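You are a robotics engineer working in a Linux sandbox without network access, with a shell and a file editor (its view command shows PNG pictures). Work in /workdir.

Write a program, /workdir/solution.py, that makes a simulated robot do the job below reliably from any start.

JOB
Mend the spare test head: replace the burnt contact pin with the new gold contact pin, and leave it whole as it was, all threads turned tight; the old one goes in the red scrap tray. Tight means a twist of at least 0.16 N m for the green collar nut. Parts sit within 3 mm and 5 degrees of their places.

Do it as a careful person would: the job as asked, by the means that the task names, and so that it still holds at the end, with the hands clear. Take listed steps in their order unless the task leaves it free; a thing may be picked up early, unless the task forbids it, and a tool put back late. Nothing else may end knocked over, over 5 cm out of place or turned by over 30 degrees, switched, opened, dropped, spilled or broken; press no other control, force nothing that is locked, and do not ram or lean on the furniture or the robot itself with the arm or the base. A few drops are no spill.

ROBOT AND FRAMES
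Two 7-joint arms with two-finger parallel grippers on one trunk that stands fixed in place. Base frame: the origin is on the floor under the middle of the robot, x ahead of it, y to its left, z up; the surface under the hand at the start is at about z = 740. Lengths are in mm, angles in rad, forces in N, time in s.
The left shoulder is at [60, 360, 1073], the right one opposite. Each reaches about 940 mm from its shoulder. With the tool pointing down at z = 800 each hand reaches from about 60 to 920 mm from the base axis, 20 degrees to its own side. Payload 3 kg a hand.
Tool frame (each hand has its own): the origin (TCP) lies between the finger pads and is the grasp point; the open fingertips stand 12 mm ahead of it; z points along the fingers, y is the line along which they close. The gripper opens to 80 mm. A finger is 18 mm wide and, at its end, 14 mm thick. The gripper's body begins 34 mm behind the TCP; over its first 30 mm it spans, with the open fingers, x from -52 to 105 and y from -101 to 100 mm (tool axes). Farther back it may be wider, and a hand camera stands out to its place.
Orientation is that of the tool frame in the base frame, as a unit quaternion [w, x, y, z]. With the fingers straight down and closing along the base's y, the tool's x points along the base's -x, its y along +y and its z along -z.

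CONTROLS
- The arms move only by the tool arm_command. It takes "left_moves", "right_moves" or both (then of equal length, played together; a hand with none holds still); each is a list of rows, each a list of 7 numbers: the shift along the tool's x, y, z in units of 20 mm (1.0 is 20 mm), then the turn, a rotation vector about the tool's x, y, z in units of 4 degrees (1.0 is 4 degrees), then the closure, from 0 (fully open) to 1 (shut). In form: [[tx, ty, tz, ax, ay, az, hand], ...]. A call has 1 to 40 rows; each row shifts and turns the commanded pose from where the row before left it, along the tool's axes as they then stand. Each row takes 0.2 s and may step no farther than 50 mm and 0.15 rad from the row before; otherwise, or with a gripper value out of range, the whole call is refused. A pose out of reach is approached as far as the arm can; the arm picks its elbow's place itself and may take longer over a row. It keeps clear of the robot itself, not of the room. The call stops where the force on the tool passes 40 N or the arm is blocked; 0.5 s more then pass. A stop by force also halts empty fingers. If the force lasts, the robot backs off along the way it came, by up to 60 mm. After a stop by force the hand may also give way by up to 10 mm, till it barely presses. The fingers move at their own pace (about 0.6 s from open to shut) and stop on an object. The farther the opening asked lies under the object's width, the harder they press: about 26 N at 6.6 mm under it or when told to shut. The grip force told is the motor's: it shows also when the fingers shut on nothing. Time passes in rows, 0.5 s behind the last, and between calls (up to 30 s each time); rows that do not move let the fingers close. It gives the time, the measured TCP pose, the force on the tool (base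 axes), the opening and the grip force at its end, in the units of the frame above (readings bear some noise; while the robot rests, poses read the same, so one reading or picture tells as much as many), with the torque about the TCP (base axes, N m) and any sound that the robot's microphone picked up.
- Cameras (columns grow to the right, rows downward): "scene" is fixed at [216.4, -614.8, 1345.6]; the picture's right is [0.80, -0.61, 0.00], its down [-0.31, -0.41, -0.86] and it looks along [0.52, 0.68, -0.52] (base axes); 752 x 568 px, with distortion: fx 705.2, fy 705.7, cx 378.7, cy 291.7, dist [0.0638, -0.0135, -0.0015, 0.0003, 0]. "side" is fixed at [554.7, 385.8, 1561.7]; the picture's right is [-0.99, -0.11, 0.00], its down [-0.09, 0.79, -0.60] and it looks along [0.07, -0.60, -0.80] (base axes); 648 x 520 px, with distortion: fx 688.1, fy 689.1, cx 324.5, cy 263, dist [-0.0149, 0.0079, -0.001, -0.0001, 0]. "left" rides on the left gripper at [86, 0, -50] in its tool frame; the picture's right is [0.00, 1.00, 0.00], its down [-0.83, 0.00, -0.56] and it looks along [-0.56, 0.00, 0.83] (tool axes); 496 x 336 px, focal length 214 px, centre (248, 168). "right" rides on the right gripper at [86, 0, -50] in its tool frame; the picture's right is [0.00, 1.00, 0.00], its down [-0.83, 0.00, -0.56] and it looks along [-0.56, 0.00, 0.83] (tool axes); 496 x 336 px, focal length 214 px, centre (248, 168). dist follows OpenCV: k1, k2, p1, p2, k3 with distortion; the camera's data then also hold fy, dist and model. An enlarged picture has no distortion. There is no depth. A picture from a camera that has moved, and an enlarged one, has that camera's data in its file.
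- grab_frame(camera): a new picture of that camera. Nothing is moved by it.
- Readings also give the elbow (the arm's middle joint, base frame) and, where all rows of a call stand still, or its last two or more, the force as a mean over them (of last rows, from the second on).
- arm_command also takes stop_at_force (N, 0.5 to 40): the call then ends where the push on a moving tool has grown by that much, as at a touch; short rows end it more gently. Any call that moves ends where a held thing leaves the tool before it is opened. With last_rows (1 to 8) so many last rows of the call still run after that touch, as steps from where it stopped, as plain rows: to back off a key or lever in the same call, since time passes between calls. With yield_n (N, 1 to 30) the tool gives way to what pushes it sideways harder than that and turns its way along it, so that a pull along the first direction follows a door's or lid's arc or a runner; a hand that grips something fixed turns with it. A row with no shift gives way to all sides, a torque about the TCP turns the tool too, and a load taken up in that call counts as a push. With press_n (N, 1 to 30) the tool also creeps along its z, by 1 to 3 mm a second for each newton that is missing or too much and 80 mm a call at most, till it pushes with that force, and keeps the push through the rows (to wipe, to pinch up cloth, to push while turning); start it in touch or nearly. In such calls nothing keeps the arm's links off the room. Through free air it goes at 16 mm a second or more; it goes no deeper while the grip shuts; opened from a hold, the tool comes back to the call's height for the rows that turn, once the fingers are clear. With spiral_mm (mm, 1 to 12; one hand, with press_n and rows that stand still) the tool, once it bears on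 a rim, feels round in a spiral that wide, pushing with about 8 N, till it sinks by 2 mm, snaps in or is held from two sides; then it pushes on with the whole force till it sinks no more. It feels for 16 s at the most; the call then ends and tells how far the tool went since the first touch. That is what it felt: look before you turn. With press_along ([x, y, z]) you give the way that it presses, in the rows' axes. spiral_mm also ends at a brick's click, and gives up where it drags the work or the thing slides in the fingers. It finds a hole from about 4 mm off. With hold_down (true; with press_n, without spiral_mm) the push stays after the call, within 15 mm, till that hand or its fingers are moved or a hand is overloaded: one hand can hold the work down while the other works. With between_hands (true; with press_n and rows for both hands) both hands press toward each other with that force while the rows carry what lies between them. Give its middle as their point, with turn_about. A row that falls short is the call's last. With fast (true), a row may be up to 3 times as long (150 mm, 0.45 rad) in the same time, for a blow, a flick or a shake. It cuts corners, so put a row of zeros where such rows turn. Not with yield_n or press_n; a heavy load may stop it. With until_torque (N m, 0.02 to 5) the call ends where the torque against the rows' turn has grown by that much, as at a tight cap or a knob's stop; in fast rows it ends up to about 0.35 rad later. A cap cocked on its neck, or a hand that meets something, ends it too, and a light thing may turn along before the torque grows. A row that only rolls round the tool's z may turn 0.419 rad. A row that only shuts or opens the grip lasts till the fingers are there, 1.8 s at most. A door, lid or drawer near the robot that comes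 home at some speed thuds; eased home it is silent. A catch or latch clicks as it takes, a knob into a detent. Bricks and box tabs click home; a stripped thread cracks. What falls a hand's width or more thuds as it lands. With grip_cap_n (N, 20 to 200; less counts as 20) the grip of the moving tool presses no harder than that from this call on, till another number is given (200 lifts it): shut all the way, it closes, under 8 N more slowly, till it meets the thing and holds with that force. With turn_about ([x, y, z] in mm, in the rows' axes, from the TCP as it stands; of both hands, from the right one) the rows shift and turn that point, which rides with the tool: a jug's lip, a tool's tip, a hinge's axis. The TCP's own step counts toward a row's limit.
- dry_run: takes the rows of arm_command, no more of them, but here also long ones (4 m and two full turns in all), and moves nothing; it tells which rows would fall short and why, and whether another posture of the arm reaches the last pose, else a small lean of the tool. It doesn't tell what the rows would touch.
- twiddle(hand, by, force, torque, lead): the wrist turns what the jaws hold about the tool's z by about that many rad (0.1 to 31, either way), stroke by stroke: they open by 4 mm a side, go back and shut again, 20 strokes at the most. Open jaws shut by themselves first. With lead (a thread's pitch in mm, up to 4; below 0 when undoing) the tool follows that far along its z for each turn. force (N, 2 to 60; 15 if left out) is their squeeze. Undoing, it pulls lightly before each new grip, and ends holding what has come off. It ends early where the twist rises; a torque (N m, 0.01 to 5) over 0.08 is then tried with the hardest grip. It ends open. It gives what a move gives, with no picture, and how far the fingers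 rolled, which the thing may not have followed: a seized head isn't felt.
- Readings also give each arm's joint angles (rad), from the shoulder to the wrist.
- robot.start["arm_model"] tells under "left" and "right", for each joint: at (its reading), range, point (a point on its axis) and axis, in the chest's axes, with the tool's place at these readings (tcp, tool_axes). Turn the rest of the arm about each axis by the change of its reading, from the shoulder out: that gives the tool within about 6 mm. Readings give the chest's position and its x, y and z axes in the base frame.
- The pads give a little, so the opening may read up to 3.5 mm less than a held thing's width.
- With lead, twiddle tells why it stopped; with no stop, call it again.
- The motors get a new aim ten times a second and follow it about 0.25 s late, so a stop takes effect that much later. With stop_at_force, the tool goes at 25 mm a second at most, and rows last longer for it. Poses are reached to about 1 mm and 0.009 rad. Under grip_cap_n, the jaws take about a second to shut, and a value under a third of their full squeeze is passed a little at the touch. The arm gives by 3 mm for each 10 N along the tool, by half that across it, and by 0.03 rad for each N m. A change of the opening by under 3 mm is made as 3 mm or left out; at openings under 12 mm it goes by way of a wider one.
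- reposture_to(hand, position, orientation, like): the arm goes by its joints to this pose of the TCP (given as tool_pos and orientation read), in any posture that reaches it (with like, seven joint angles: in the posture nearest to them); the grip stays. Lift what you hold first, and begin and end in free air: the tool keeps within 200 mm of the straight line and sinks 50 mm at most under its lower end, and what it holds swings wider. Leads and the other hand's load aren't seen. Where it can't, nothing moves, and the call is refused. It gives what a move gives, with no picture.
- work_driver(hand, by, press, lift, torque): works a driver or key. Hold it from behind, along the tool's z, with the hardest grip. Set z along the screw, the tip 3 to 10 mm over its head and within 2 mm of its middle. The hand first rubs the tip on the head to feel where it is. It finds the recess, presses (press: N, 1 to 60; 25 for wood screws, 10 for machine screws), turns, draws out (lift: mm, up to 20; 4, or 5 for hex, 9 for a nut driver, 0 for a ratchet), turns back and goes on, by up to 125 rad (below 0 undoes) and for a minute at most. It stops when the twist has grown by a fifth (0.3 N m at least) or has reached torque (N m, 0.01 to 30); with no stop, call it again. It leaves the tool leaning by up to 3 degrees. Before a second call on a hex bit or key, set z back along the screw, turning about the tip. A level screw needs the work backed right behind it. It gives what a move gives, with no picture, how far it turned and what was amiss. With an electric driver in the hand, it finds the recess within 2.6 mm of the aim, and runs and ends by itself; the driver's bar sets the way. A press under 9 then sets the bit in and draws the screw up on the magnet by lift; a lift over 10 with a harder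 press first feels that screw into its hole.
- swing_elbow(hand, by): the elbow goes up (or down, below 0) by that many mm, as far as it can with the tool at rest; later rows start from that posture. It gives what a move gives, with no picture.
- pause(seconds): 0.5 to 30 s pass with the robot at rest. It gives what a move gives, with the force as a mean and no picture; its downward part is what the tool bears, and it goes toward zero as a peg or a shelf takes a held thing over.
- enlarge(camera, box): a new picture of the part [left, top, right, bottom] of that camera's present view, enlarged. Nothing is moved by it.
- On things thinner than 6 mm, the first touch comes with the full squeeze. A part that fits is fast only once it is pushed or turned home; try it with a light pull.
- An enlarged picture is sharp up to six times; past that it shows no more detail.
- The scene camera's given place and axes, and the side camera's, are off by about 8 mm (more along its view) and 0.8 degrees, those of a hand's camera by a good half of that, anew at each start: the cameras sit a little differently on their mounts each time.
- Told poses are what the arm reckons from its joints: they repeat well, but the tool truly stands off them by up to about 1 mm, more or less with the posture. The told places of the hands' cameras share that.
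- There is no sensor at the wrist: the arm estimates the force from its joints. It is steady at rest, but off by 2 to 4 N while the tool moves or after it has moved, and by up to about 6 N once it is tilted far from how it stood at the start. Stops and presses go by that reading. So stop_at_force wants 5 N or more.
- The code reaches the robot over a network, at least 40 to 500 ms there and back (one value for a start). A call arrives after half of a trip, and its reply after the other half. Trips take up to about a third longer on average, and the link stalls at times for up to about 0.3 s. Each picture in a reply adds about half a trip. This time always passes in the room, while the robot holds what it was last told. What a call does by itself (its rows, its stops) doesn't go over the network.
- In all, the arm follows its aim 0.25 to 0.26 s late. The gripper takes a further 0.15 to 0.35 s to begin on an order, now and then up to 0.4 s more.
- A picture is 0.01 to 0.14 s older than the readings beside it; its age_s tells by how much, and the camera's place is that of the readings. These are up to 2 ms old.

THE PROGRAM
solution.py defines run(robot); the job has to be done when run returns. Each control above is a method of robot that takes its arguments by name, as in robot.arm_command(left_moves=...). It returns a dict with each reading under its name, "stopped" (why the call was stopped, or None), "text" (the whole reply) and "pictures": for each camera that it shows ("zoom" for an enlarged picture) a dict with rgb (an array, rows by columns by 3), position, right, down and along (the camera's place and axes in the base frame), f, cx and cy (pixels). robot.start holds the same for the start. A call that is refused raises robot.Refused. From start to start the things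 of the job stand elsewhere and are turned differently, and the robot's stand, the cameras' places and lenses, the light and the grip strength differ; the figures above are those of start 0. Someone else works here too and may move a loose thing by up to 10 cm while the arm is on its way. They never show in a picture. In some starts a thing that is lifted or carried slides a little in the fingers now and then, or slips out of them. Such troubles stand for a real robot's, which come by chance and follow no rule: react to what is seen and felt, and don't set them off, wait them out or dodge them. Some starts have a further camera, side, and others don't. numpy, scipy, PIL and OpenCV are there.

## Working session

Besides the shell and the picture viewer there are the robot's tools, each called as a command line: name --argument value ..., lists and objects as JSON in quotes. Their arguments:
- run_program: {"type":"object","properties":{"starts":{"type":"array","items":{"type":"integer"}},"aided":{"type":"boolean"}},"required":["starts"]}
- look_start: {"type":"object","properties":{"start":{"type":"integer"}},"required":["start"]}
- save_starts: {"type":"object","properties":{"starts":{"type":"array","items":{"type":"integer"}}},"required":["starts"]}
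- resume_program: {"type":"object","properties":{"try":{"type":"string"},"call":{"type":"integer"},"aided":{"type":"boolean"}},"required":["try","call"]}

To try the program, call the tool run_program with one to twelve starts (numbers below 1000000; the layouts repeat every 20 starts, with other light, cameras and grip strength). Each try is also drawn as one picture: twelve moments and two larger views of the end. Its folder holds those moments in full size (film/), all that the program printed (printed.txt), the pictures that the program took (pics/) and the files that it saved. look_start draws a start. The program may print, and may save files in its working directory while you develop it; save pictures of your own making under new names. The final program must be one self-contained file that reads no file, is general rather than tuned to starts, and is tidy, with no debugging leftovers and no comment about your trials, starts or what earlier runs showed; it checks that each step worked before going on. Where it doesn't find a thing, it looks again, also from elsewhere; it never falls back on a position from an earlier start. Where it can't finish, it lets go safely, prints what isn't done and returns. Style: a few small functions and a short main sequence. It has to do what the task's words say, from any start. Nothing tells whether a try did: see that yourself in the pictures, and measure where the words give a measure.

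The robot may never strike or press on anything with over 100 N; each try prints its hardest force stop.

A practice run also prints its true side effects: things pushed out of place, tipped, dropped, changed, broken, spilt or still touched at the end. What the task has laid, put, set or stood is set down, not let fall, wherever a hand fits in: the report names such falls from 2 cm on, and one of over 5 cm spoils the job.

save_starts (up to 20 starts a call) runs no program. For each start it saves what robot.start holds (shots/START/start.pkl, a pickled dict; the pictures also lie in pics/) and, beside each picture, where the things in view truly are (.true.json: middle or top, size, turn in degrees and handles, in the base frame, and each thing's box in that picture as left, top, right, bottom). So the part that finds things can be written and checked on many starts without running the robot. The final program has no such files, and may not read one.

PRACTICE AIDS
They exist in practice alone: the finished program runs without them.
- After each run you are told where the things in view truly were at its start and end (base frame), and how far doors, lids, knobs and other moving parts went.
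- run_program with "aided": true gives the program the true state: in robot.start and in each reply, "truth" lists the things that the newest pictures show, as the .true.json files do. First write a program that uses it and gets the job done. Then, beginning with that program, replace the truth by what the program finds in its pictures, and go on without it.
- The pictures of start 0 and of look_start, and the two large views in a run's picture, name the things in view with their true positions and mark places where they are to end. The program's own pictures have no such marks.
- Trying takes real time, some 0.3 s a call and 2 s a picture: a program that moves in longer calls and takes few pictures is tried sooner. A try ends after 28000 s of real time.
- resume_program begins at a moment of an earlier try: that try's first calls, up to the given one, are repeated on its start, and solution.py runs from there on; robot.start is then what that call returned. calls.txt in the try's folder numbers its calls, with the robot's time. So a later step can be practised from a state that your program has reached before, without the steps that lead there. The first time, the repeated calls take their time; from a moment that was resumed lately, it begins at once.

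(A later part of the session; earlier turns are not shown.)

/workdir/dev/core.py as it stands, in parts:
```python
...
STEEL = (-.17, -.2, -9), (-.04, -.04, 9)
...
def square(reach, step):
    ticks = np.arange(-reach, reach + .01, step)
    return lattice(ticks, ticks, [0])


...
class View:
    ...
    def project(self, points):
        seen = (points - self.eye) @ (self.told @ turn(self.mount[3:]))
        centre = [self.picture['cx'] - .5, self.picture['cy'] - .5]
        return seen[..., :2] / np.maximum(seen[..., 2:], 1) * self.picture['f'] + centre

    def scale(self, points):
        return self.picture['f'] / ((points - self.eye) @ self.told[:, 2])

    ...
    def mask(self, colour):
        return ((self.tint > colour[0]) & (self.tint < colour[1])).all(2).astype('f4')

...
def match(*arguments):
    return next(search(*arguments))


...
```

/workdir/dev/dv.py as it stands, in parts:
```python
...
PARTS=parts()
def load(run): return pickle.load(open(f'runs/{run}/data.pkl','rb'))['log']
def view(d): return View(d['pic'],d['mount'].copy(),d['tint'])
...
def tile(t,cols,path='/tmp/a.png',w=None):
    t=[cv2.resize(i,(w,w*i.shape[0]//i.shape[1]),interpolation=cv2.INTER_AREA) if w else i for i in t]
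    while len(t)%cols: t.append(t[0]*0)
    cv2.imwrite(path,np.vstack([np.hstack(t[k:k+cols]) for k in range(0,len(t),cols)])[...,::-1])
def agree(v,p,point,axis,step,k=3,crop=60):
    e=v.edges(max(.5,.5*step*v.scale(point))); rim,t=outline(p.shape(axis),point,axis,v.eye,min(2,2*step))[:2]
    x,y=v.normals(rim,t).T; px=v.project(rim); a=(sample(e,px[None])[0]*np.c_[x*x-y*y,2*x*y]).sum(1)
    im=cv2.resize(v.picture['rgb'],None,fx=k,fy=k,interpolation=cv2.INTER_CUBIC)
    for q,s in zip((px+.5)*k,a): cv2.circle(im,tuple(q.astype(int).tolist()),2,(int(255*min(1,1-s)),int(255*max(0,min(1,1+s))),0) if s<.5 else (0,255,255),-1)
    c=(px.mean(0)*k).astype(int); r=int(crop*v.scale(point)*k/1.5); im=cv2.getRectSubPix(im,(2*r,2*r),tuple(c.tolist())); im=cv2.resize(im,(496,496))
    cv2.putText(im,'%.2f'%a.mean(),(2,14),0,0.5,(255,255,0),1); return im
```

```bash
cd /workdir && cut -c1-230 runs/020_start11/printed.txt | head -210
```

```text
   6.0 #2 find_head test head: [548.5  93.5 802. ] [0.63] tint [ 16.  15. 490.]
  26.6 #8 calibrate test head: [549.2  90.6 802. ] [-1.6 -1.7  1.5] [-0.5 -0.2  0.2] [0.64, 0.7, 0.7, 0.71, 0.69, 0.64, 0.7, 0.72, 0.72, 0.71, 0.66, 0.7] mid [549.2  90.6 809.2] tilt 0.0 | err [-0.8  0.6 -7.8] true tilt 0
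  48.1 #14 triangulate gold pin: 0.70 mid [528.1 319.5 775.4] tilt 0.0 | err [-0.9  0.5  0.4] true tilt 0
  48.1 #14 seek gold pin: mid [528.1 319.5 775.4] tilt 0.0 | err [-0.9  0.5  0.4] true tilt 0
  55.2 #16 find_head test head: [547.  90. 802.] [0.64] tint [ 13.  16. 486.]
  75.8 #22 calibrate test head: [550.3  89.9 802. ] [1.3 3.1 4.3] [-0.   0.1 -0.6] [0.74, 0.7, 0.66, 0.64, 0.68, 0.74, 0.7, 0.67, 0.64, 0.7, 0.73, 0.7] mid [550.3  89.9 809.2] tilt 0.0 | err [ 0.3 -0.1 -7.8] true tilt 0
  78.4 #23 confirm collar nut: True [0.56] mid [550.7  90.  802.5] tilt 0.0 | err [ 0.7  0.  -0.5] true tilt 0
  78.4 #24 plan collar nut: right grasp [550.7  90.  813.5] [0. 0.] spot [452.  76. 740.] dry 1
  83.2 #25 confirm collar nut: True [0.54] mid [550.4  90.  802.5] tilt 0.0 | err [ 0.4 -0.  -0.5] true tilt 0
      twiddle -31 t 163.6 [550.5, 89.3, 816.4] w 60.3 rolled  -17.104 strokes: 6
      twiddle -31 t 182.3 [550.6, 89.0, 821.5] w 38.3 rolled  -3.142 strokes: 2 stopped: it has come off its thread and is still held
 188.2 #25 pick collar nut: w 38.3 hold [0.1 0.3 0.7]
 199.8 #25 carry collar nut: [452.7  75.5 792.9] [0.5 0.5]
 199.8 #26 inspect collar nut: [0.81] hold [1.1 0.8 1.5] axis [ -0.6  -0.3 -57.3] mid [451.6  76.3 784.4] tilt 0.6 | err [0.6 0.3 0.4] true tilt 1
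      stop 208.8 from [452.8  75.9 769.7] of 14 [453.3, 74.8, 757.3] F [-1.0, -0.7, -0.1] w 38.3 stopped in row 13 (right hand): the force on the tool changed by as much as was asked; the 
 214.8 #26 lower collar nut: [452.3  75.6 755.5] tool [0.1 0.7]
 216.7 #27 confirm collar nut: True [0.82] mid [452.2  75.5 748.5] tilt 0.0 | err [ 0.2  0.5 -0.5] true tilt 0
 219.7 #29 confirm nose sleeve: True [0.59] mid [550.5  90.4 816.5] tilt 0.0 | err [ 0.5  0.4 -0.5] true tilt 0
 219.7 #30 plan nose sleeve: right grasp [550.5  90.4 819.5] [0. 0.] spot [460.   0. 740.] dry 3
 224.8 #31 confirm nose sleeve: True [0.61] mid [550.5  90.2 816.5] tilt 0.0 | err [ 0.5  0.2 -0.5] true tilt 0
 236.1 #31 pick nose sleeve: w 24.9 hold [-0.7  0.5 -0.2]
      stop 238.5 from [549.8  89.6 819.4] of 28 [549.2, 88.5, 877.7] F [-2.4, -0.2, -0.7] w 0.0 stopped in row 7 (right hand): the held thing left the tool; the commanded pose is now the 
Trying again: the nose sleeve slipped out of the fingers.
 244.3 #33 triangulate nose sleeve: 0.49 mid [549.4  89.5 816.5] tilt 0.0 | err [-0.6 -0.5 -0.5] true tilt 0
 251.2 #35 triangulate nose sleeve: 0.41 mid [548.9  89.9 786. ] tilt 180.0 | err [ -1.1  -0.1 -31. ] true tilt 0
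 253.4 #36 triangulate nose sleeve: 0.23 mid [546.  132.8 793.2] tilt 83.8 | err [ -4.   42.8 -23.8] true tilt 0
 255.6 #37 triangulate nose sleeve: 0.21 mid [547.5 135.3 786.8] tilt 97.3 | err [ -2.5  45.3 -30.2] true tilt 0
 257.8 #38 triangulate nose sleeve: 0.23 mid [555.5 112.  755.5] tilt 94.6 | err [  5.5  22.  -61.5] true tilt 0
 259.9 #39 triangulate nose sleeve: 0.36 mid [549.4  92.  787.3] tilt 0.0 | err [ -0.6   2.  -29.7] true tilt 0
 272.1 #42 triangulate nose sleeve: 0.16 mid [552.2  19.5 789.5] tilt 94.8 | err [  2.2 -70.5 -27.5] true tilt 0
 274.3 #43 triangulate nose sleeve: 0.17 mid [515.5  19.3 789.9] tilt 95.0 | err [-34.5 -70.7 -27.1] true tilt 0
 276.6 #44 triangulate nose sleeve: 0.15 mid [535.5  19.6 789.6] tilt 93.1 | err [-14.5 -70.4 -27.4] true tilt 0
 278.8 #45 triangulate nose sleeve: 0.20 mid [543.6  21.  794.9] tilt 81.2 | err [ -6.4 -69.  -22.1] true tilt 0
 281.1 #46 triangulate nose sleeve: 0.22 mid [526.2  23.4 797. ] tilt 87.4 | err [-23.8 -66.6 -20. ] true tilt 0
 288.0 #48 triangulate nose sleeve: 0.26 mid [536.7 143.3 750.7] tilt 87.7 | err [-13.3  53.3 -66.3] true tilt 0
 290.3 #49 triangulate nose sleeve: 0.23 mid [564.2 142.4 751.4] tilt 89.6 | err [ 14.2  52.4 -65.6] true tilt 0
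 292.5 #50 triangulate nose sleeve: 0.10 mid [525.8 169.7 754.3] tilt 84.7 | err [-24.2  79.7 -62.7] true tilt 0
 294.7 #51 triangulate nose sleeve: 0.08 mid [548.2 167.4 752.1] tilt 96.1 | err [ -1.8  77.4 -64.9] true tilt 0
 297.0 #52 triangulate nose sleeve: 0.08 mid [560.  168.9 751.1] tilt 87.9 | err [ 10.   78.9 -65.9] true tilt 0
 304.7 #54 triangulate nose sleeve: 0.20 mid [740.9  58.  773.3] tilt 87.6 | err [190.9 -32.  -43.7] true tilt 0
 307.0 #55 triangulate nose sleeve: 0.20 mid [685.6  51.1 753.7] tilt 90.9 | err [135.6 -38.9 -63.3] true tilt 0
 309.5 #56 triangulate nose sleeve: 0.22 mid [714.7  50.2 763.6] tilt 86.0 | err [164.7 -39.8 -53.4] true tilt 0
 311.8 #57 triangulate nose sleeve: 0.23 mid [683.7  75.1 752.9] tilt 94.1 | err [133.7 -14.9 -64.1] true tilt 0
 314.1 #58 triangulate nose sleeve: 0.17 mid [693.  75. 777.] tilt 85.9 | err [143. -15. -40.] true tilt 0
 317.7 #59 seek nose sleeve: mid [549.4  89.5 816.5] tilt 0.0 | err [-0.6 -0.5 -0.5] true tilt 0
 323.1 #60 confirm nose sleeve: True [0.58] mid [549.8  89.6 816.5] tilt 0.0 | err [-0.2 -0.4 -0.5] true tilt 0
 323.1 #61 plan nose sleeve: right grasp [549.8  89.6 819.5] [0. 0.] spot [460.   0. 740.] dry 5
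 328.0 #62 confirm nose sleeve: True [0.58] mid [550.1  89.4 816.5] tilt 0.0 | err [ 0.1 -0.6 -0.5] true tilt 0
 339.4 #62 pick nose sleeve: w 24.9 hold [-1.4 -0.4  0.6]
 346.4 #62 carry nose sleeve: [458.    0.3 794.2] [-0.2  0. ]
 346.4 #63 inspect nose sleeve: [0.72] hold [-1.5  0.3  0. ] axis [ -0.   -0.  -57.3] mid [459.5   0.6 791.2] tilt 0.1 | err [ 0.5 -0.4  0.2] true tilt 0
      stop 355.6 from [457.8   0.  769.7] of 14 [458.9, 0.6, 758.1] F [-1.7, -1.5, -0.9] w 24.9 stopped in row 13 (right hand): the force on the tool changed by as much as was asked; the 
 361.6 #63 lower nose sleeve: [460.4   0.9 757.5] tool [0.2 0.2]
 363.4 #64 confirm nose sleeve: True [0.69] mid [460.6   1.  754.5] tilt 0.0 | err [ 0.6  0.  -0.5] true tilt 0
 366.5 #66 confirm insulator: True [0.65] mid [550.2  90.2 814.5] tilt 0.0 | err [ 0.2  0.2 -0.5] true tilt 0
 366.5 #67 plan insulator: right grasp [550.2  90.2 818. ] [0. 0.] spot [452. 148. 740.] dry 7
 371.9 #68 confirm insulator: True [0.67] mid [550.3  90.  814.5] tilt 0.0 | err [ 0.3 -0.  -0.5] true tilt 0
 383.1 #68 pick insulator: w 18.7 hold [0.7 0.3 0.2]
 389.8 #68 carry insulator: [452.3 147.6 794.2] [-0.1  0.1]
 389.8 #69 inspect insulator: [0.59] hold [ 0.5  0.3 -0.1] axis [ -0.4  -0.1 -57.3] mid [451.8 147.9 790.8] tilt 0.3 | err [ 0.8 -0.1  0.8] true tilt 0
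      stop 399.4 from [452.6 148.7 767.8] of 14 [453.1, 147.8, 756.0] F [-0.1, -1.0, 0.0] w 18.7 stopped in row 14 (right hand): the force on the tool changed by as much as was asked; the 
 405.2 #69 lower insulator: [452.6 148.1 756. ] tool [-0.1  0.2]
 412.7 #70 confirm insulator: True [0.88] mid [451.5 148.9 752.5] tilt 0.0 | err [-0.5  0.9 -0.5] true tilt 0
 421.5 #72 confirm burnt pin: True [0.81] mid [550.4  90.2 817.5] tilt 0.0 | err [0.4 0.2 0.5] true tilt 0
 421.5 #73 plan burnt pin: right grasp [550.4  90.2 818. ] [-30. -45.] spot [ 559.8 -126.6  744. ] dry 9
 427.8 #74 confirm burnt pin: True [0.58] mid [550.3  89.9 817.5] tilt 0.0 | err [ 0.3 -0.1  0.5] true tilt 0
 439.0 #74 pick burnt pin: w 11.0 hold [-0.3  0.  -0.3]
 446.2 #74 carry burnt pin: [ 558.8 -126.6  797.6] [-0.1  9.9]
 446.2 #75 inspect burnt pin: [0.62] hold [ 0.1  0.7 -0.4] axis [ 40.5  -0.4 -40.5] mid [ 559.  -125.9  797.7] tilt 54.9 | err [0.  0.1 0.7] true tilt 55
      stop 455.2 from [ 560.6 -127.5  775.6] of 14 [559.6, -127.2, 763.7] F [-0.3, 0.0, 1.6] w 11.0 stopped in row 13 (right hand): the force on the tool changed by as much as was asked; the 
      ** truth burnt contact pin [560.0, -126.0, 763.0] -> [558.0, -126.0, 750.0] tilt 90
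 461.2 #75 lower burnt pin: [ 559.4 -126.5  749.9] tool [-0.  10.1]
 463.2 #76 confirm burnt pin: True [0.84] mid [ 558.9 -126.3  749.9] tilt 90.0 | err [ 0.9 -0.3 -0.1] true tilt 90
 470.5 #78 confirm gold pin: True [0.68] mid [527.8 319.4 775.4] tilt 0.0 | err [-1.2  0.4  0.4] true tilt 0
 470.5 #79 plan gold pin: left grasp [527.8 319.4 775.9] [-0.  0.] spot [549.2  90.6 788.3] dry 11
 475.8 #80 confirm gold pin: True [0.66] mid [527.8 319.3 775.4] tilt 0.0 | err [-1.2  0.3  0.4] true tilt 0
 487.1 #80 pick gold pin: w 11.0 hold [ 0.   0.1 -0.8]
 494.4 #80 carry gold pin: [549.5  88.9 842.9] [0.  0.3]
 494.4 #81 inspect gold pin: [0.5] hold [-0.4  0.6 -0. ] axis [ -0.9   0.4 -57.3] mid [549.9  89.5 842.4] tilt 0.7 | err [-0.1  0.5 -0.6] true tilt 0
      stop 503.5 from [549.1  90.3 827.2] of 11 [549.1, 90.2, 817.2] F [-0.1, 0.3, 1.9] w 11.0 stopped in row 11 (left hand): the force on the tool changed by as much as was asked; the  
 508.3 #81 lower gold pin: [549.5  90.8 818. ] tool [0.  0.9]
 516.4 #82 confirm gold pin: True [0.76] mid [550.2  89.9 817.5] tilt 0.0 | err [ 0.2 -0.1  0.5] true tilt 0
 525.1 #84 confirm insulator: True [0.88] mid [451.3 148.9 752.5] tilt 0.0 | err [-0.7  0.9 -0.5] true tilt 0
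 525.1 #85 plan insulator: left grasp [451.3 148.9 756. ] [-0.  0.] spot [549.2  90.6 802. ] dry 13
 530.5 #86 confirm insulator: True [0.88] mid [451.6 148.8 752.5] tilt 0.0 | err [-0.4  0.8 -0.5] true tilt 0
 541.6 #86 pick insulator: w 18.7 hold [-0.9  0.5 -0.2]
      stop 545.7 from [450.7 148.3 755.8] of 24 [507.2, 115.5, 833.0] F [0.1, 2.5, 1.0] w 0.0 stopped in row 15 (left hand): the held thing left the tool; the commanded pose is now the 
Trying again: the insulator slipped out of the fingers.
 555.8 #89 triangulate insulator: 0.26 mid [553.5 112.9 784.5] tilt 180.0 | err [151.5  -8.1  31.5] true tilt 180
 558.0 #90 triangulate insulator: 0.24 mid [554.2 113.2 785.4] tilt 0.0 | err [152.2  -7.8  32.4] true tilt 180
 560.1 #91 triangulate insulator: 0.15 mid [533.7 140.8 745.3] tilt 89.1 | err [131.7  19.8  -7.7] true tilt 180
 562.3 #92 triangulate insulator: 0.26 mid [578.9  80.9 750. ] tilt 91.5 | err [176.9 -40.1  -3. ] true tilt 180
 564.3 #93 triangulate insulator: 0.23 mid [562.   39.5 744.7] tilt 80.4 | err [160.  -81.5  -8.3] true tilt 180
 570.7 #95 triangulate insulator: 0.91 mid [402.6 122.  751.1] tilt 180.0 | err [ 0.6  1.  -1.9] true tilt 180
 572.8 #96 triangulate insulator: 0.82 mid [402.3 121.9 752.8] tilt 0.0 | err [ 0.3  0.9 -0.2] true tilt 180
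 574.9 #97 triangulate insulator: 0.32 mid [401.  125.9 753.2] tilt 97.0 | err [-1.   4.9  0.2] true tilt 180
 577.0 #98 triangulate insulator: 0.38 mid [396.7 119.4 760.4] tilt 100.3 | err [-5.3 -1.6  7.4] true tilt 180
 579.1 #99 triangulate insulator: 0.27 mid [406.6 123.6 745.6] tilt 82.7 | err [ 4.6  2.6 -7.4] true tilt 180
 579.1 #99 seek insulator: mid [402.6 122.  751.1] tilt 180.0 | err [ 0.6  1.  -1.9] true tilt 180
 588.0 #100 confirm insulator: True [0.93] mid [403.3 121.2 751.1] tilt 180.0 | err [ 1.3  0.2 -1.9] true tilt 180
 588.0 #101 plan insulator: right grasp [403.3 121.2 755.4] [ 30. -45.] spot [460. 172. 740.] dry 15
 594.8 #102 confirm insulator: True [0.96] mid [402.8 121.2 751.1] tilt 180.0 | err [ 0.8  0.2 -1.9] true tilt 180
 606.1 #102 pick insulator: w 18.3 hold [-5.8  0.4  5.7]
 610.6 #102 carry insulator: [452.3 171.8 790.7] [ 0.1 29.7]
 610.6 #103 inspect insulator: [0.83] hold [-4.9  0.5  5.4] axis [-40.7   0.1  40.4] mid [455.9 172.3 789.3] tilt 105.1 | err [0.9 0.3 0.3] true tilt 105
      stop 619.6 from [453.5 171.5 766. ] of 14 [453.0, 171.9, 755.6] F [-1.4, -0.3, 2.1] w 18.3 stopped in row 11 (right hand): the force on the tool changed by as much as was asked; the 
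      ** truth white pin insulator [455.0, 172.0, 754.0] -> [451.0, 178.0, 749.0] tilt 90
 626.2 #103 lower insulator: [460.  172.4 749.5] tool [-0.4 30.1]
 633.6 #104 confirm insulator: False [0.06] mid [456.5 172.4 749.5] tilt 90.0 | err [ 5.5 -5.6  0.5] true tilt 90
 642.6 #107 triangulate insulator: 0.73 mid [450.7 179.1 749.8] tilt 87.4 | err [-0.3  1.1  0.8] true tilt 90
 644.8 #108 triangulate insulator: 0.68 mid [450.7 179.1 749. ] tilt 90.0 | err [-0.3  1.1 -0. ] true tilt 90
 646.9 #109 triangulate insulator: 0.26 mid [453.1 179.3 748. ] tilt 180.0 | err [ 2.1  1.3 -1. ] true tilt 90
 649.1 #110 triangulate insulator: 0.32 mid [453.1 179.1 749.3] tilt 0.0 | err [2.1 1.1 0.3] true tilt 90
 651.5 #111 triangulate insulator: 0.43 mid [450.8 175.4 747.3] tilt 91.7 | err [-0.2 -2.6 -1.7] true tilt 90
 651.5 #111 seek insulator: mid [450.7 179.1 749.8] tilt 87.4 | err [-0.3  1.1  0.8] true tilt 90
 654.5 #112 confirm insulator: True [0.77] mid [449.5 179.3 749.8] tilt 92.6 | err [-1.5  1.3  0.8] true tilt 90
 654.5 #113 plan insulator: left grasp [446.  179.4 756.7] [-1.2 30. ] spot [549.2  90.6 802. ] dry 17
 660.8 #114 confirm insulator: True [0.65] mid [449.4 179.2 749.8] tilt 92.6 | err [-1.6  1.2  0.8] true tilt 90
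 672.4 #114 pick insulator: w 18.3 hold [ 4.1 -0.1  5.8]
 678.9 #114 carry insulator: [553.2  96.8 875.4] [ 60.3 -62.7]
 678.9 #115 inspect insulator: [0.63] hold [6.4 0.9 5.1] axis [ 50.8  -1.7 -26.4] mid [548.6  90.8 875.3] tilt 1.9 | err [-0.4  0.8  4.3] true tilt 176
      stop 687.5 from [553.   96.8 842.8] of 5 [554.3, 96.8, 839.5] F [2.0, 3.1, 2.4] w 18.3 stopped in row 3 (left hand): the force on the tool changed by as much as was asked; the c 
      stop 705.1 from [554.3  96.8 839.5] of 3 [552.5, 98.0, 839.3] F [3.5, 2.1, 8.0] w 18.3 None 
      stop 706.5 from [552.5  98.  839.3] of 23 [552.5, 98.4, 839.6] F [2.0, 1.5, 2.7] w 18.3 stopped in row 3 (left hand): the force on the tool changed by as much as was asked; the c 
Trying again: the insulator stopped 25 mm short.
 718.2 #116 carry insulator: [552.7  96.8 876.5] [ 60.2 -62.7]
 718.2 #117 inspect insulator: [0.63] hold [5.5 0.7 6. ] axis [ 50.8  -1.7 -26.5] mid [548.1  90.3 875.2] tilt 1.7 | err [-0.9  0.3  3.2] true tilt 177
      stop 727.0 from [553.3  96.9 844.3] of 5 [553.9, 97.0, 839.2] F [0.0, 2.4, 2.3] w 18.3 stopped in row 5 (left hand): the force on the tool changed by as much as was asked; the c 
      stop 744.4 from [553.9  97.  839.2] of 3 [551.5, 96.0, 839.7] F [7.5, 6.1, 10.2] w 18.3 None 
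      stop 746.0 from [551.5  96.  839.7] of 22 [551.2, 95.8, 839.8] F [2.3, 4.1, 1.8] w 18.0 stopped in row 3 (left hand): the force on the tool changed by as much as was asked; the c 
Trying again: the insulator stopped 24 mm short.
      stop 759.8 from [549.1  90.8 889.6] of 24 [408.2, 141.5, 803.0] F [2.6, 2.0, 1.7] w 0.0 stopped in row 24 (left hand): the held thing left the tool; the commanded pose is now the 
Trying again: the insulator slipped out of the fingers.
 774.6 #121 triangulate insulator: 0.93 mid [407.1 135.5 751.4] tilt 180.0 | err [ 0.1  0.5 -1.6] true tilt 180
 776.8 #122 triangulate insulator: 0.84 mid [407.1 135.4 752.7] tilt 0.0 | err [ 0.1  0.4 -0.3] true tilt 180
 779.0 #123 triangulate insulator: 0.33 mid [402.2 137.4 758.4] tilt 94.2 | err [-4.8  2.4  5.4] true tilt 180
 781.2 #124 triangulate insulator: 0.35 mid [403.7 135.7 755.3] tilt 89.1 | err [-3.3  0.7  2.3] true tilt 180
 783.5 #125 triangulate insulator: 0.34 mid [409.4 138.  745. ] tilt 93.1 | err [ 2.4  3.  -8. ] true tilt 180
 783.5 #125 seek insulator: mid [407.1 135.5 751.4] tilt 180.0 | err [ 0.1  0.5 -1.6] true tilt 180
 786.2 #126 confirm insulator: True [0.95] mid [407.  135.4 751.4] tilt 180.0 | err [-0.   0.4 -1.6] true tilt 180
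      dry left hand would fall short: row 3, 4 (row 3: joint 3, 7 at its end (1 is at the shoulder); short by 147.0 mm a
 786.2 #127 plan insulator: left grasp [407.  135.4 755.7] [-150.  -45.] spot [464. 180. 740.] dry 22
 796.3 #128 confirm insulator: True [0.98] mid [406.6 135.5 751.4] tilt 180.0 | err [-0.4  0.5 -1.6] true tilt 180
 807.3 #128 pick insulator: w 18.0 hold [-5.8  0.2  5.7]
 814.2 #128 carry insulator: [456.7 180.2 792.5] [-0.3 30.1]
 814.2 #129 inspect insulator: [0.8] hold [-5.7  0.6  6. ] axis [-40.6  -0.2  40.4] mid [461.3 180.8 791.1] tilt 104.7 | err [1.3 0.8 0.1] true tilt 105
      stop 823.2 from [455.9 179.3 764.6] of 13 [455.9, 179.9, 755.0] F [-1.8, -1.9, 2.7] w 18.0 stopped in row 11 (left hand): the force on the tool changed by as much as was asked; the  
      ** truth white pin insulator [459.0, 180.0, 754.0] -> [456.0, 178.0, 749.0] tilt 90
 829.7 #129 lower insulator: [463.8 180.4 749.5] tool [-0.1 29.8]
 831.6 #130 confirm insulator: False [0.36] mid [460.3 180.4 749.5] tilt 90.0 | err [4.3 2.4 0.5] true tilt 90
 840.5 #133 triangulate insulator: 0.32 mid [457.8 178.7 747.7] tilt 180.0 | err [ 1.8  0.7 -1.3] true tilt 90
 842.7 #134 triangulate insulator: 0.71 mid [455.8 178.5 748.7] tilt 85.8 | err [-0.2  0.5 -0.3] true tilt 90
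 844.9 #135 triangulate insulator: 0.62 mid [455.  178.5 749.1] tilt 92.3 | err [-1.   0.5  0.1] true tilt 90
 847.0 #136 triangulate insulator: 0.34 mid [457.6 178.5 748.6] tilt 0.0 | err [ 1.6  0.5 -0.4] true tilt 90
 849.2 #137 triangulate insulator: 0.42 mid [455.8 175.7 745.4] tilt 91.6 | err [-0.2 -2.3 -3.6] true tilt 90
 849.2 #137 seek insulator: mid [455.8 178.5 748.7] tilt 85.8 | err [-0.2  0.5 -0.3] true tilt 90
 851.9 #138 confirm insulator: True [0.77] mid [455.3 178.3 748.7] tilt 85.8 | err [-0.7  0.3 -0.3] true tilt 90
 851.9 #139 plan insulator: left grasp [458.7 178.2 755.2] [ -2. -30.] spot [549.2  90.6 802. ] dry 24
 857.9 #140 confirm insulator: True [0.72] mid [454.9 178.3 748.7] tilt 85.8 | err [-1.1  0.3 -0.3] true tilt 90
 868.9 #140 pick insulator: w 18.3 hold [-2.9  0.5  5.4]
 875.3 #140 carry insulator: [543.9  90.4 877.7] [ 0.2 55.5]
 875.3 #141 inspect insulator: [0.55] hold [-2.2  1.   4.4] axis [-47.8  -0.7 -31.6] mid [548.7  91.5 873.5] tilt 1.3 | err [-1.3  0.5 -0.5] true tilt 5
      stop 886.5 from [545.   90.  836.2] of 7 [544.9, 89.8, 830.0] F [1.6, -4.0, -0.5] w 18.3 stopped in row 6 (left hand): the force on the tool changed by as much as was asked; the c 
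      stop 905.4 from [544.9  89.8 830. ] of 3 [543.3, 90.4, 817.0] F [0.7, -7.0, 5.5] w 18.3 None 
 912.8 #141 lower insulator: [548.6  91.5 818. ] tool [ 0.3 56.7]
 920.3 #142 confirm insulator: True [0.69] mid [550.   90.9 814.5] tilt 0.0 | err [-0.  -0.1 -0.5] true tilt 0
 923.8 #144 confirm nose sleeve: True [0.67] mid [460.3   1.3 754.5] tilt 0.0 | err [ 0.3  0.3 -0.5] true tilt 0
 923.8 #145 plan nose sleeve: right grasp [460.3   1.3 757.5] [0. 0.] spot [550.3  89.9 802. ] dry 26
 929.2 #146 confirm nose sleeve: True [0.67] mid [460.6   1.2 754.5] tilt 0.0 | err [ 0.6  0.2 -0.5] true tilt 0
 940.7 #146 pick nose sleeve: w 24.9 hold [ 0.2 -0.7 -0.2]
 947.2 #146 carry nose sleeve: [549.8  89.9 876.8] [-0.3 -0.3]
 947.2 #147 inspect nose sleeve: [0.66] hold [ 0.1  0.7 -0.6] axis [  0.1  -0.1 -57.3] mid [549.7  90.6 874.4] tilt 0.3 | err [0.7 0.6 0.4] true tilt 0
      stop 961.6 from [550.   89.1 827.7] of 11 [550.5, 89.7, 819.7] F [-1.4, -2.0, 0.2] w 24.9 stopped in row 10 (right hand): the force on the tool changed by as much as was asked; the 
 966.0 #147 lower nose sleeve: [550.4  90.4 819.5] tool [-0.2  0.1]
 967.8 #148 confirm nose sleeve: True [0.57] mid [550.8  90.2 816.5] tilt 0.0 | err [ 0.8  0.2 -0.5] true tilt 0
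 970.7 #150 confirm collar nut: True [0.82] mid [452.1  75.6 748.5] tilt 0.0 | err [ 0.1  0.6 -0.5] true tilt 0
 970.7 #151 plan collar nut: right grasp [452.1  75.6 755.5] [0. 0.] spot [550.3  89.9 799. ] dry 28
 976.1 #152 confirm collar nut: True [0.79] mid [452.1  75.7 748.5] tilt 0.0 | err [ 0.1  0.7 -0.5] true tilt 0
 987.4 #152 pick collar nut: w 38.3 hold [ 0.3 -0.   0.8]
 993.1 #152 carry collar nut: [550.6  89.9 876.2] [ 0. -0.]
 993.1 #153 inspect collar nut: [0.78] hold [0.4 0.3 0.4] axis [ -0.3   0.2 -57.3] mid [550.1  90.2 868.8] tilt 0.3 | err [0.1 0.2 0.8] true tilt 0
      stop 1007.4 from [551.3  89.8 824.3] of 11 [550.3, 89.7, 815.2] F [-0.4, -1.7, -0.1] w 38.3 stopped in row 11 (right hand): the force on the tool changed by as much as was asked; the 
1012.0 #153 lower collar nut: [549.9  90.  814.5] tool [-0.   0.2]
1013.4 #154 confirm collar nut: True [0.56] mid [550.4  89.9 807.5] tilt 0.0 | err [ 0.4 -0.1  0.5] true tilt 0
1017.4 #156 confirm collar nut: True [0.55] mid [550.3  90.1 807.5] tilt 0.0 | err [0.3 0.1 0.5] true tilt 0
      stop 1031.1 from [550.2  89.7 819.1] of 4 [550.2, 89.7, 819.1] F [0.6, -0.1, 1.3] w 38.3 stopped in row 4 (right hand): the force on the tool changed by as much as was asked; the  
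      twiddle 25 t 1098.0 [551.0, 89.6, 816.5] w 58.3 rolled  17.279 strokes: 7
      twiddle 25 t 1122.3 [551.2, 89.5, 816.5] w 58.7 rolled  1.466 strokes: 3 stopped: the twist at the wrist rose to the torque asked for
1128.3 #157 confirm collar nut: True [0.58] mid [550.6  89.7 802.5] tilt 0.0 | err [ 0.6 -0.3 -0.5] true tilt 0
1128.3 #157 tighten collar nut: 
The test head is mended.
```

```bash
cd /workdir && cut -c1-230 runs/020_start8/printed.txt | grep -v triangulate | tail -75; cat dev/pick.py dev/show.py dev/dv.py
```

```text
 411.9 #59 pick insulator: w 18.5 hold [-0.4  0.5 -0.7]
 417.6 #59 carry insulator: [598.6  89.7 875.3] [0.  0.5]
 417.6 #60 inspect insulator: [0.57] hold [-0.6  0.3  7.3] axis [ -0.3  -0.4 -57.3] mid [599.3  90.1 864.5] tilt 0.6 | err [-0.7  0.1 -0.5] true tilt 1
      stop 430.2 from [597.9  90.4 833.7] of 10 [598.5, 90.2, 824.9] F [0.2, -0.2, 1.6] w 18.4 stopped in row 10 (left hand): the force on the tool changed by as much as was asked; the  
 434.0 #60 lower insulator: [599.1  90.5 818. ] tool [ 0.  -0.1]
 441.7 #61 confirm insulator: True [0.77] mid [599.1  90.9 814.5] tilt 0.0 | err [-0.9 -0.1 -0.5] true tilt 0
 444.2 #63 confirm nose sleeve: True [0.7] mid [512.2   0.1 754.5] tilt 0.0 | err [-0.8  0.1 -0.5] true tilt 0
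 444.2 #64 plan nose sleeve: right grasp [512.2   0.1 757.5] [0. 0.] spot [599.2  90.5 802. ] dry 13
 448.5 #65 confirm nose sleeve: True [0.64] mid [511.9   0.1 754.5] tilt 0.0 | err [-1.1  0.1 -0.5] true tilt 0
 458.7 #65 pick nose sleeve: w 24.8 hold [0.2 0.1 0.1]
      stop 460.8 from [512.1  -0.  757.6] of 26 [527.3, 16.5, 794.8] F [-0.8, 0.8, 2.5] w 0.0 stopped in row 7 (right hand): the held thing left the tool; the commanded pose is now the 
Trying again: the nose sleeve slipped out of the fingers.
 551.0 #98 seek nose sleeve: mid [523.   37.8 765.1] tilt 83.7 | err [ 5.  -0.2 11.1] true tilt 95
 555.8 #99 confirm nose sleeve: False [0.31] mid [523.   37.8 765.1] tilt 83.7 | err [ 5.  -0.2 11.1] true tilt 95
 860.1 #203 seek nose sleeve: mid [595.2  86.3 822.6] tilt 0.0 | err [77.2 48.3 68.6] true tilt 95
 862.5 #204 confirm nose sleeve: False [0.14] mid [595.2  86.3 822.6] tilt 0.0 | err [77.2 48.3 68.6] true tilt 95
1209.8 #316 seek nose sleeve: mid [595.5  86.3 822.4] tilt 0.0 | err [77.5 48.3 68.4] true tilt 95
1212.5 #317 confirm nose sleeve: False [0.14] mid [595.5  86.3 822.4] tilt 0.0 | err [77.5 48.3 68.4] true tilt 95
Trying again: the nose sleeve does not show clearly.
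1306.0 #351 seek nose sleeve: mid [517.1  37.7 754.3] tilt 95.8 | err [-0.9 -0.3  0.3] true tilt 95
1308.9 #352 confirm nose sleeve: True [0.5] mid [516.5  38.2 754.3] tilt 95.8 | err [-1.5  0.2  0.3] true tilt 95
1308.9 #353 plan nose sleeve: right grasp [516.7  41.2 757.4] [ 85.4 -30. ] spot [599.2  90.5 802. ] dry 15
1315.4 #354 confirm nose sleeve: True [0.52] mid [517.5  38.5 754.3] tilt 95.8 | err [-0.5  0.5  0.3] true tilt 95
      stop 1319.2 from [518.6  41.7 788.4] of 19 [519.1, 41.7, 787.5] F [-1.1, 0.7, 3.1] w 40.6 stopped in row 5 (right hand): the force on the tool changed by as much as was asked; the  
Trying again: the fingers did not get around the nose sleeve.
1326.7 #355 confirm nose sleeve: True [0.48] mid [516.5  37.8 754.3] tilt 95.8 | err [-1.5 -0.2  0.3] true tilt 95
      dry right hand would fall short: row 16, 17, 18, 19 (row 16: the arm is stretched; short by 11.0 mm and 0.611 rad;
1326.7 #356 plan nose sleeve: right grasp [516.7  40.8 757.4] [265.4  30. ] spot [599.2  90.5 802. ] dry 17
1338.1 #357 confirm nose sleeve: True [0.55] mid [517.1  39.5 754.3] tilt 95.8 | err [-0.9  1.5  0.3] true tilt 95
      stop 1343.2 from [517.2  42.8 787.8] of 18 [518.2, 41.5, 778.7] F [-1.6, -2.2, 3.6] w 40.6 stopped in row 10 (right hand): the force on the tool changed by as much as was asked; the 
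Trying again: the fingers did not get around the nose sleeve.
1355.4 #358 confirm nose sleeve: True [0.47] mid [516.7  37.8 754.3] tilt 95.8 | err [-1.3 -0.2  0.3] true tilt 95
1355.4 #359 plan nose sleeve: right grasp [517.   40.7 757.4] [ 85.4 -30. ] spot [599.2  90.5 802. ] dry 18
1362.1 #360 confirm nose sleeve: True [0.49] mid [517.7  38.5 754.3] tilt 95.8 | err [-0.3  0.5  0.3] true tilt 95
      stop 1366.2 from [518.1  41.8 788.1] of 19 [519.0, 42.1, 787.2] F [-1.0, 1.0, 2.3] w 40.6 stopped in row 5 (right hand): the force on the tool changed by as much as was asked; the  
Trying again: the fingers did not get around the nose sleeve.
1373.7 #361 confirm nose sleeve: True [0.49] mid [516.4  37.9 754.3] tilt 95.8 | err [-1.6 -0.1  0.3] true tilt 95
      dry right hand would fall short: row 16, 17, 18, 19 (row 16: the arm is stretched; short by 12.0 mm and 0.593 rad;
1373.7 #362 plan nose sleeve: right grasp [516.6  40.9 757.4] [265.4  30. ] spot [599.2  90.5 802. ] dry 20
1385.0 #363 confirm nose sleeve: True [0.53] mid [517.1  39.6 754.3] tilt 95.8 | err [-0.9  1.6  0.3] true tilt 95
      stop 1389.9 from [517.3  41.9 787.4] of 18 [518.9, 42.3, 779.5] F [-1.9, -1.9, 4.1] w 40.6 stopped in row 10 (right hand): the force on the tool changed by as much as was asked; the 
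Trying again: the fingers did not get around the nose sleeve.
1402.3 #364 confirm nose sleeve: True [0.53] mid [516.4  38.1 754.3] tilt 95.8 | err [-1.6  0.1  0.3] true tilt 95
1402.3 #365 plan nose sleeve: right grasp [516.6  41.  757.3] [ 85.4 -45. ] spot [599.2  90.5 802. ] dry 21
1409.2 #366 confirm nose sleeve: True [0.48] mid [517.6  38.7 754.3] tilt 95.8 | err [-0.4  0.7  0.3] true tilt 95
      stop 1410.8 from [518.8  41.8 811.7] of 6 [519.3, 41.7, 811.6] F [-1.9, -0.5, 2.8] w 40.6 stopped in row 2 (right hand): the force on the tool changed by as much as was asked; the  
Trying again: the fingers did not get around the nose sleeve.
1418.1 #367 confirm nose sleeve: True [0.49] mid [516.4  37.8 754.3] tilt 95.8 | err [-1.6 -0.2  0.3] true tilt 95
1418.1 #368 plan nose sleeve: right grasp [516.7  40.8 757.4] [ 85.4 -30. ] spot [599.2  90.5 802. ] dry 22
1424.7 #369 confirm nose sleeve: True [0.48] mid [517.8  38.6 754.3] tilt 95.8 | err [-0.2  0.6  0.3] true tilt 95
      stop 1428.6 from [518.   41.2 788.2] of 19 [518.8, 41.2, 787.1] F [-1.7, 1.1, 3.5] w 40.6 stopped in row 5 (right hand): the force on the tool changed by as much as was asked; the  
Trying again: the fingers did not get around the nose sleeve.
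1436.2 #370 confirm nose sleeve: True [0.51] mid [516.6  38.1 754.3] tilt 95.8 | err [-1.4  0.1  0.3] true tilt 95
      dry right hand would fall short: row 16, 17, 18, 19 (row 16: the arm is stretched; short by 11.0 mm and 0.628 rad;
1436.2 #371 plan nose sleeve: right grasp [516.8  41.1 757.4] [265.4  30. ] spot [599.2  90.5 802. ] dry 24
1447.5 #372 confirm nose sleeve: True [0.55] mid [517.1  39.3 754.3] tilt 95.8 | err [-0.9  1.3  0.3] true tilt 95
      stop 1452.7 from [517.7  42.8 787.6] of 18 [518.0, 41.4, 778.0] F [-1.7, -1.9, 1.0] w 40.6 stopped in row 11 (right hand): the force on the tool changed by as much as was asked; the 
Trying again: the fingers did not get around the nose sleeve.
1465.0 #373 confirm nose sleeve: True [0.5] mid [516.6  38.1 754.3] tilt 95.8 | err [-1.4  0.1  0.3] true tilt 95
1465.0 #374 plan nose sleeve: right grasp [516.8  41.1 757.3] [ 85.4 -45. ] spot [599.2  90.5 802. ] dry 25
1471.7 #375 confirm nose sleeve: True [0.5] mid [517.6  38.7 754.3] tilt 95.8 | err [-0.4  0.7  0.3] true tilt 95
      stop 1473.2 from [519.3  41.7 811.8] of 6 [520.2, 41.4, 811.6] F [0.2, -0.9, 3.2] w 40.6 stopped in row 2 (right hand): the force on the tool changed by as much as was asked; the  
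Trying again: the fingers did not get around the nose sleeve.
1480.5 #376 confirm nose sleeve: True [0.49] mid [516.6  38.1 754.3] tilt 95.8 | err [-1.4  0.1  0.3] true tilt 95
1480.5 #377 plan nose sleeve: right grasp [516.9  41.  757.4] [ 85.4 -30. ] spot [599.2  90.5 802. ] dry 26
1486.9 #378 confirm nose sleeve: True [0.5] mid [517.7  38.3 754.3] tilt 95.8 | err [-0.3  0.3  0.3] true tilt 95
      stop 1490.8 from [518.6  41.6 788.3] of 19 [519.2, 42.1, 787.9] F [-0.5, 0.5, 4.0] w 40.6 stopped in row 5 (right hand): the force on the tool changed by as much as was asked; the  
Trying again: the fingers did not get around the nose sleeve.
1498.3 #379 confirm nose sleeve: True [0.51] mid [516.6  38.4 754.3] tilt 95.8 | err [-1.4  0.4  0.3] true tilt 95
      dry right hand would fall short: row 16, 17, 18, 19 (row 16: the arm is stretched; short by 12.0 mm and 0.593 rad;
1498.3 #380 plan nose sleeve: right grasp [516.8  41.3 757.4] [265.4  30. ] spot [599.2  90.5 802. ] dry 28
1509.6 #381 confirm nose sleeve: True [0.55] mid [517.3  39.  754.3] tilt 95.8 | err [-0.7  1.   0.3] true tilt 95
      stop 1514.6 from [517.4  42.1 787.2] of 18 [518.2, 42.0, 779.6] F [-2.1, -1.8, 3.2] w 40.6 stopped in row 10 (right hand): the force on the tool changed by as much as was asked; the 
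Trying again: the fingers did not get around the nose sleeve.
Stopped: the nose sleeve did not get to its place. Not done: fit the nose sleeve, tighten the collar nut.
import sys,pickle,cv2,numpy as np,glob
# usage: pick.py w 018s5:43,44 018s7:1-3
w=int(sys.argv[1]); t=[]
for a in sys.argv[2:]:
    r,ids=a.split(':'); n,s=r.split('s'); L=pickle.load(open(f'runs/{int(n):03d}_start{s}/data.pkl','rb'))['log']; I=[]
    for x in ids.split(','):
        if '-' in x: i,j=x.split('-'); I+=range(int(i),int(j)+1)
        else: I.append(int(x))
    for i in I:
        d=L[i]; im=cv2.resize(d['pic']['rgb'],(w,w*336//496),interpolation=cv2.INTER_AREA); cv2.putText(im,f"{r} {i} {d['side'][0]} {d['tag']}",(2,12),0,0.45,(255,255,0),1); t.append(im)
cols=min(len(t),1984//w)
while len(t)%cols: t.append(t[0]*0)
cv2.imwrite('/tmp/a.png',np.vstack([np.hstack(t[k:k+cols]) for k in range(0,len(t),cols)])[...,::-1])
import sys,pickle,cv2,numpy as np
D=pickle.load(open(sys.argv[1]+'/data.pkl','rb')); L=D['log']; ids=[]
for a in sys.argv[2].split(','):
    if a=='all': ids+=range(len(L))
    elif '-' in a: i,j=a.split('-'); ids+=range(int(i),min(int(j)+1,len(L)))
    else: ids.append(int(a))
w=int(sys.argv[3]) if len(sys.argv)>3 else 496; cols=min(len(ids),1984//w); t=[]
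for i in ids:
    d=L[i]; im=cv2.resize(d['pic']['rgb'],(w,w*336//496),interpolation=cv2.INTER_AREA); cv2.putText(im,f"{i} {d['side'][0]} {d['tag']}",(2,12),0,0.45,(255,255,0),1); t.append(im)
while len(t)%cols: t.append(t[0]*0)
cv2.imwrite('/tmp/a.png',np.vstack([np.hstack(t[k:k+cols]) for k in range(0,len(t),cols)])[...,::-1])
import sys,pickle,time; sys.path.insert(0,'dev')
from core import *
np.set_printoptions(precision=2,suppress=True,linewidth=200)
def parts():
    return {p.name:p for p in (Part('test head', GREEN, HEAD),Part('collar nut', GREEN, NUT, grip=15.5, seat=THREAD_DEPTH - 8),Part('nose sleeve', STEEL, SLEEVE, grip=17.5),Part('insulator', WHITE, INSULATOR, grip=16),Part('burnt pin', SOOT, PIN, grip=30, seat=-14, pitches=LYING),Part('gold pin', GOLD, PIN, grip=30, seat=-14, pitches=LYING))}
PARTS=parts()
def load(run): return pickle.load(open(f'runs/{run}/data.pkl','rb'))['log']
def view(d): return View(d['pic'],d['mount'].copy(),d['tint'])
def draw(v,prof,point,axis,k=1,im=None,text=''):
    im=cv2.resize(v.picture['rgb'],None,fx=k,fy=k,interpolation=cv2.INTER_CUBIC) if im is None else im
    if prof is not None:
        P,T,_=outline(prof,point,axis,v.eye,1.5)
        for p in (v.project(P)+.5)*k-.5: cv2.circle(im,tuple((p*16).astype(int).tolist()),12,(255,0,255),-1,cv2.LINE_AA,4)
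    if text: cv2.putText(im,text,(2,12),0,0.45,(255,255,0),1)
    return im
def tile(t,cols,path='/tmp/a.png',w=None):
    t=[cv2.resize(i,(w,w*i.shape[0]//i.shape[1]),interpolation=cv2.INTER_AREA) if w else i for i in t]
    while len(t)%cols: t.append(t[0]*0)
    cv2.imwrite(path,np.vstack([np.hstack(t[k:k+cols]) for k in range(0,len(t),cols)])[...,::-1])
def agree(v,p,point,axis,step,k=3,crop=60):
    e=v.edges(max(.5,.5*step*v.scale(point))); rim,t=outline(p.shape(axis),point,axis,v.eye,min(2,2*step))[:2]
    x,y=v.normals(rim,t).T; px=v.project(rim); a=(sample(e,px[None])[0]*np.c_[x*x-y*y,2*x*y]).sum(1)
    im=cv2.resize(v.picture['rgb'],None,fx=k,fy=k,interpolation=cv2.INTER_CUBIC)
    for q,s in zip((px+.5)*k,a): cv2.circle(im,tuple(q.astype(int).tolist()),2,(int(255*min(1,1-s)),int(255*max(0,min(1,1+s))),0) if s<.5 else (0,255,255),-1)
    c=(px.mean(0)*k).astype(int); r=int(crop*v.scale(point)*k/1.5); im=cv2.getRectSubPix(im,(2*r,2*r),tuple(c.tolist())); im=cv2.resize(im,(496,496))
    cv2.putText(im,'%.2f'%a.mean(),(2,14),0,0.5,(255,255,0),1); return im
```

```bash
cd /workdir && python dev/pick.py 500 20s8:67,68,98,370,371,374 && echo ok
```

```text
ok
```

View /tmp/a.png

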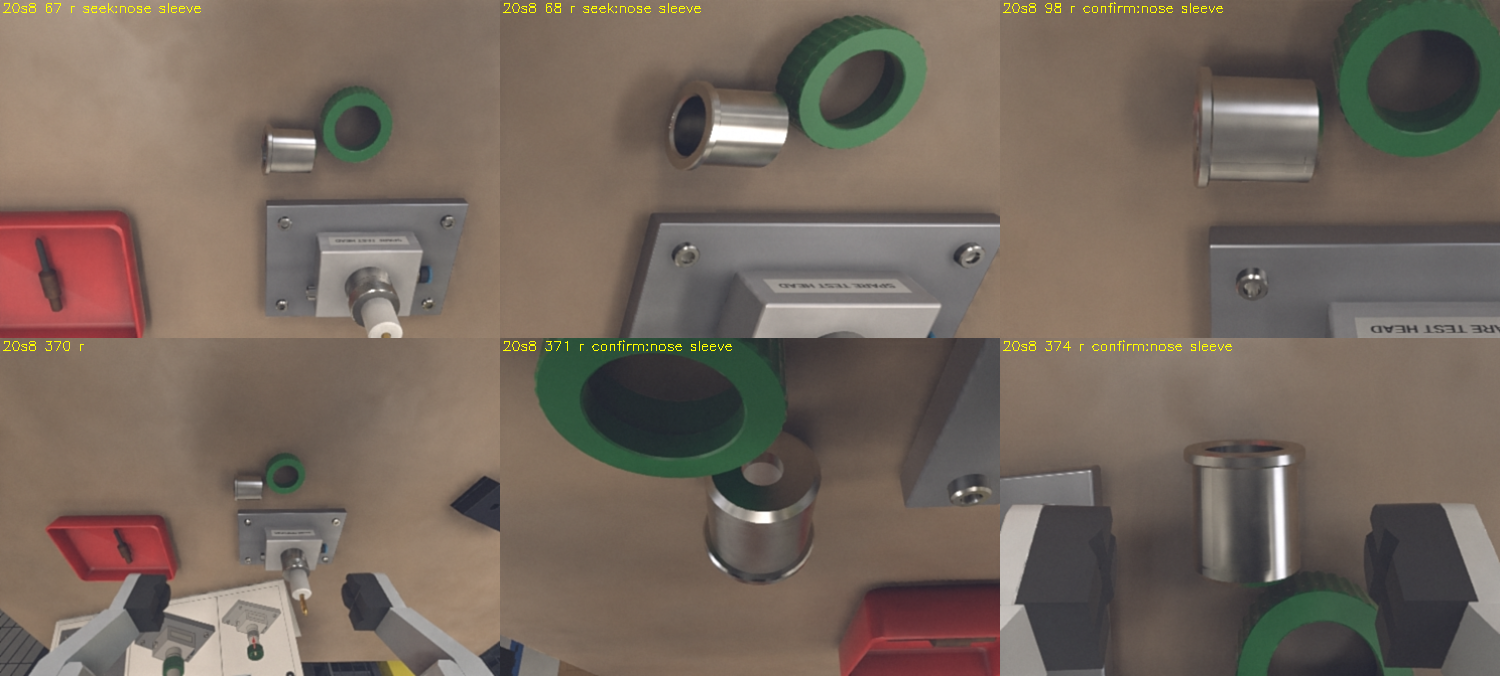

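View /workdir/runs/020_start8/film.png

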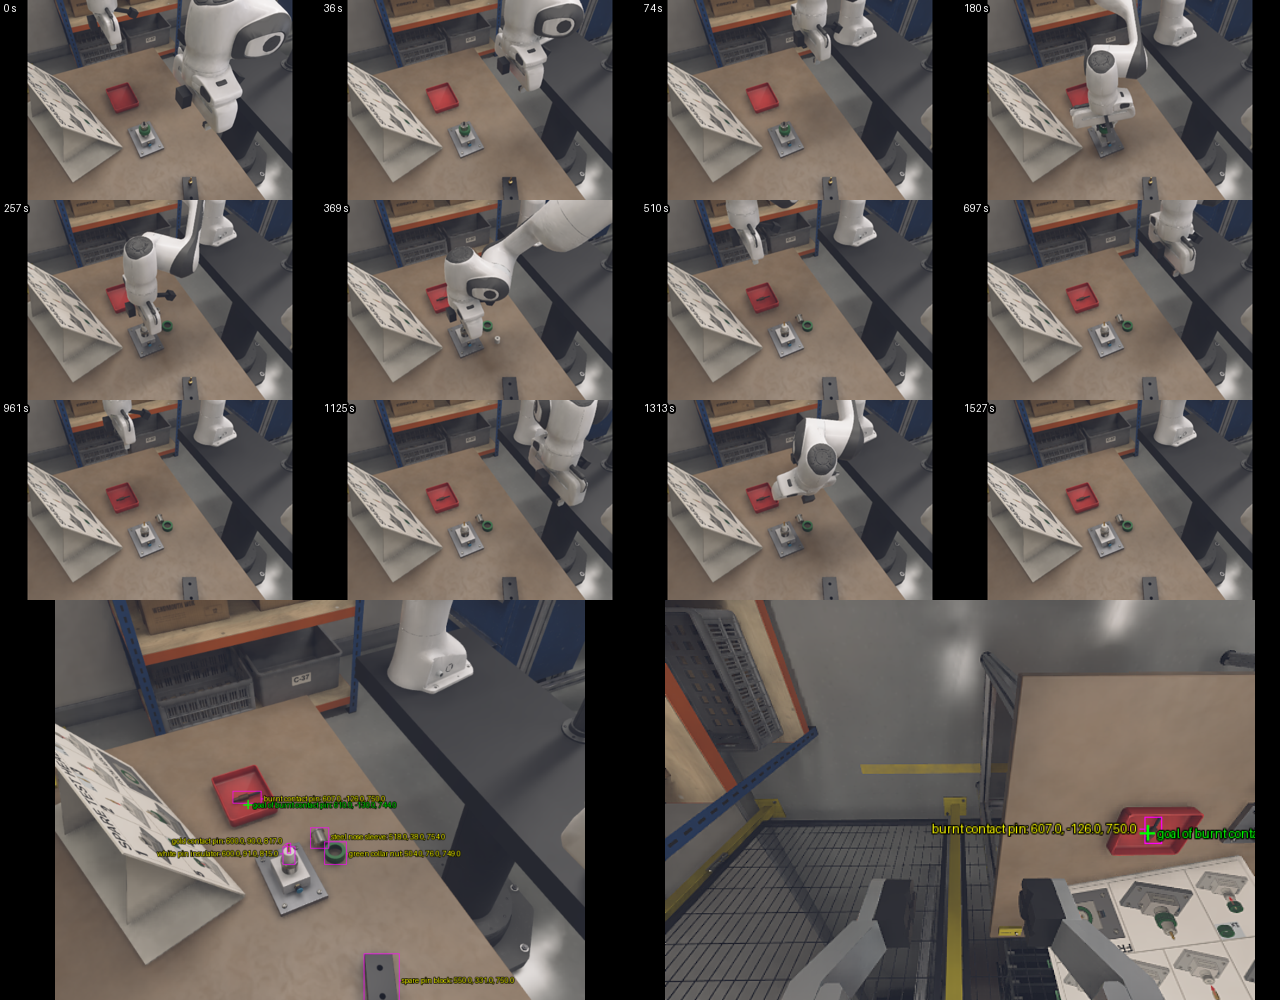

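```bash
cd /workdir && cat > /tmp/t1.py <<'E'
import sys; sys.path.insert(0,'dev')
from dv import *
L=load('020_start8'); p=PARTS['nose sleeve']
a=np.radians(85.4); t=np.radians(95.5); ax=np.array([np.sin(t)*np.cos(a),np.sin(t)*np.sin(a),np.cos(t)])
pt=np.array([517.1,37.7,754.3])+3*ax
T=[]
for i,st in (67,2),(68,1),(98,.5),(374,.5):
    v=view(L[i]); s,q,b=match([v],p,[(pt,ax)],square(2,.5),st); print(i,s,q)
    T.append(agree(v,p,q,b,st,crop=40))
    m=v.mask(STEEL); c=v.project(q); r=int(27*v.scale(q)); T.append(cv2.resize(cv2.getRectSubPix(np.dstack([m*255]*3).astype('u1'),(2*r,2*r),tuple(c.tolist())),(496,496)))
tile(T[::2]+T[1::2],4)
vs=[view(L[67]),view(L[68])]
print(match(vs,p,[(pt,ax)],square(2,.5),1))
E
python /tmp/t1.py
```

```text
67 0.4686469534325786 [517.34  41.18 754.01]
68 0.6052569184793501 [518.34  40.68 754.01]
98 0.4994198573158 [516.84  41.18 754.01]
374 0.49714015475018974 [517.84  41.68 754.01]
(np.float64(0.5225158108371518), array([518.34,  41.18, 754.01]), array([ 0.08,  0.99, -0.1 ]))
```

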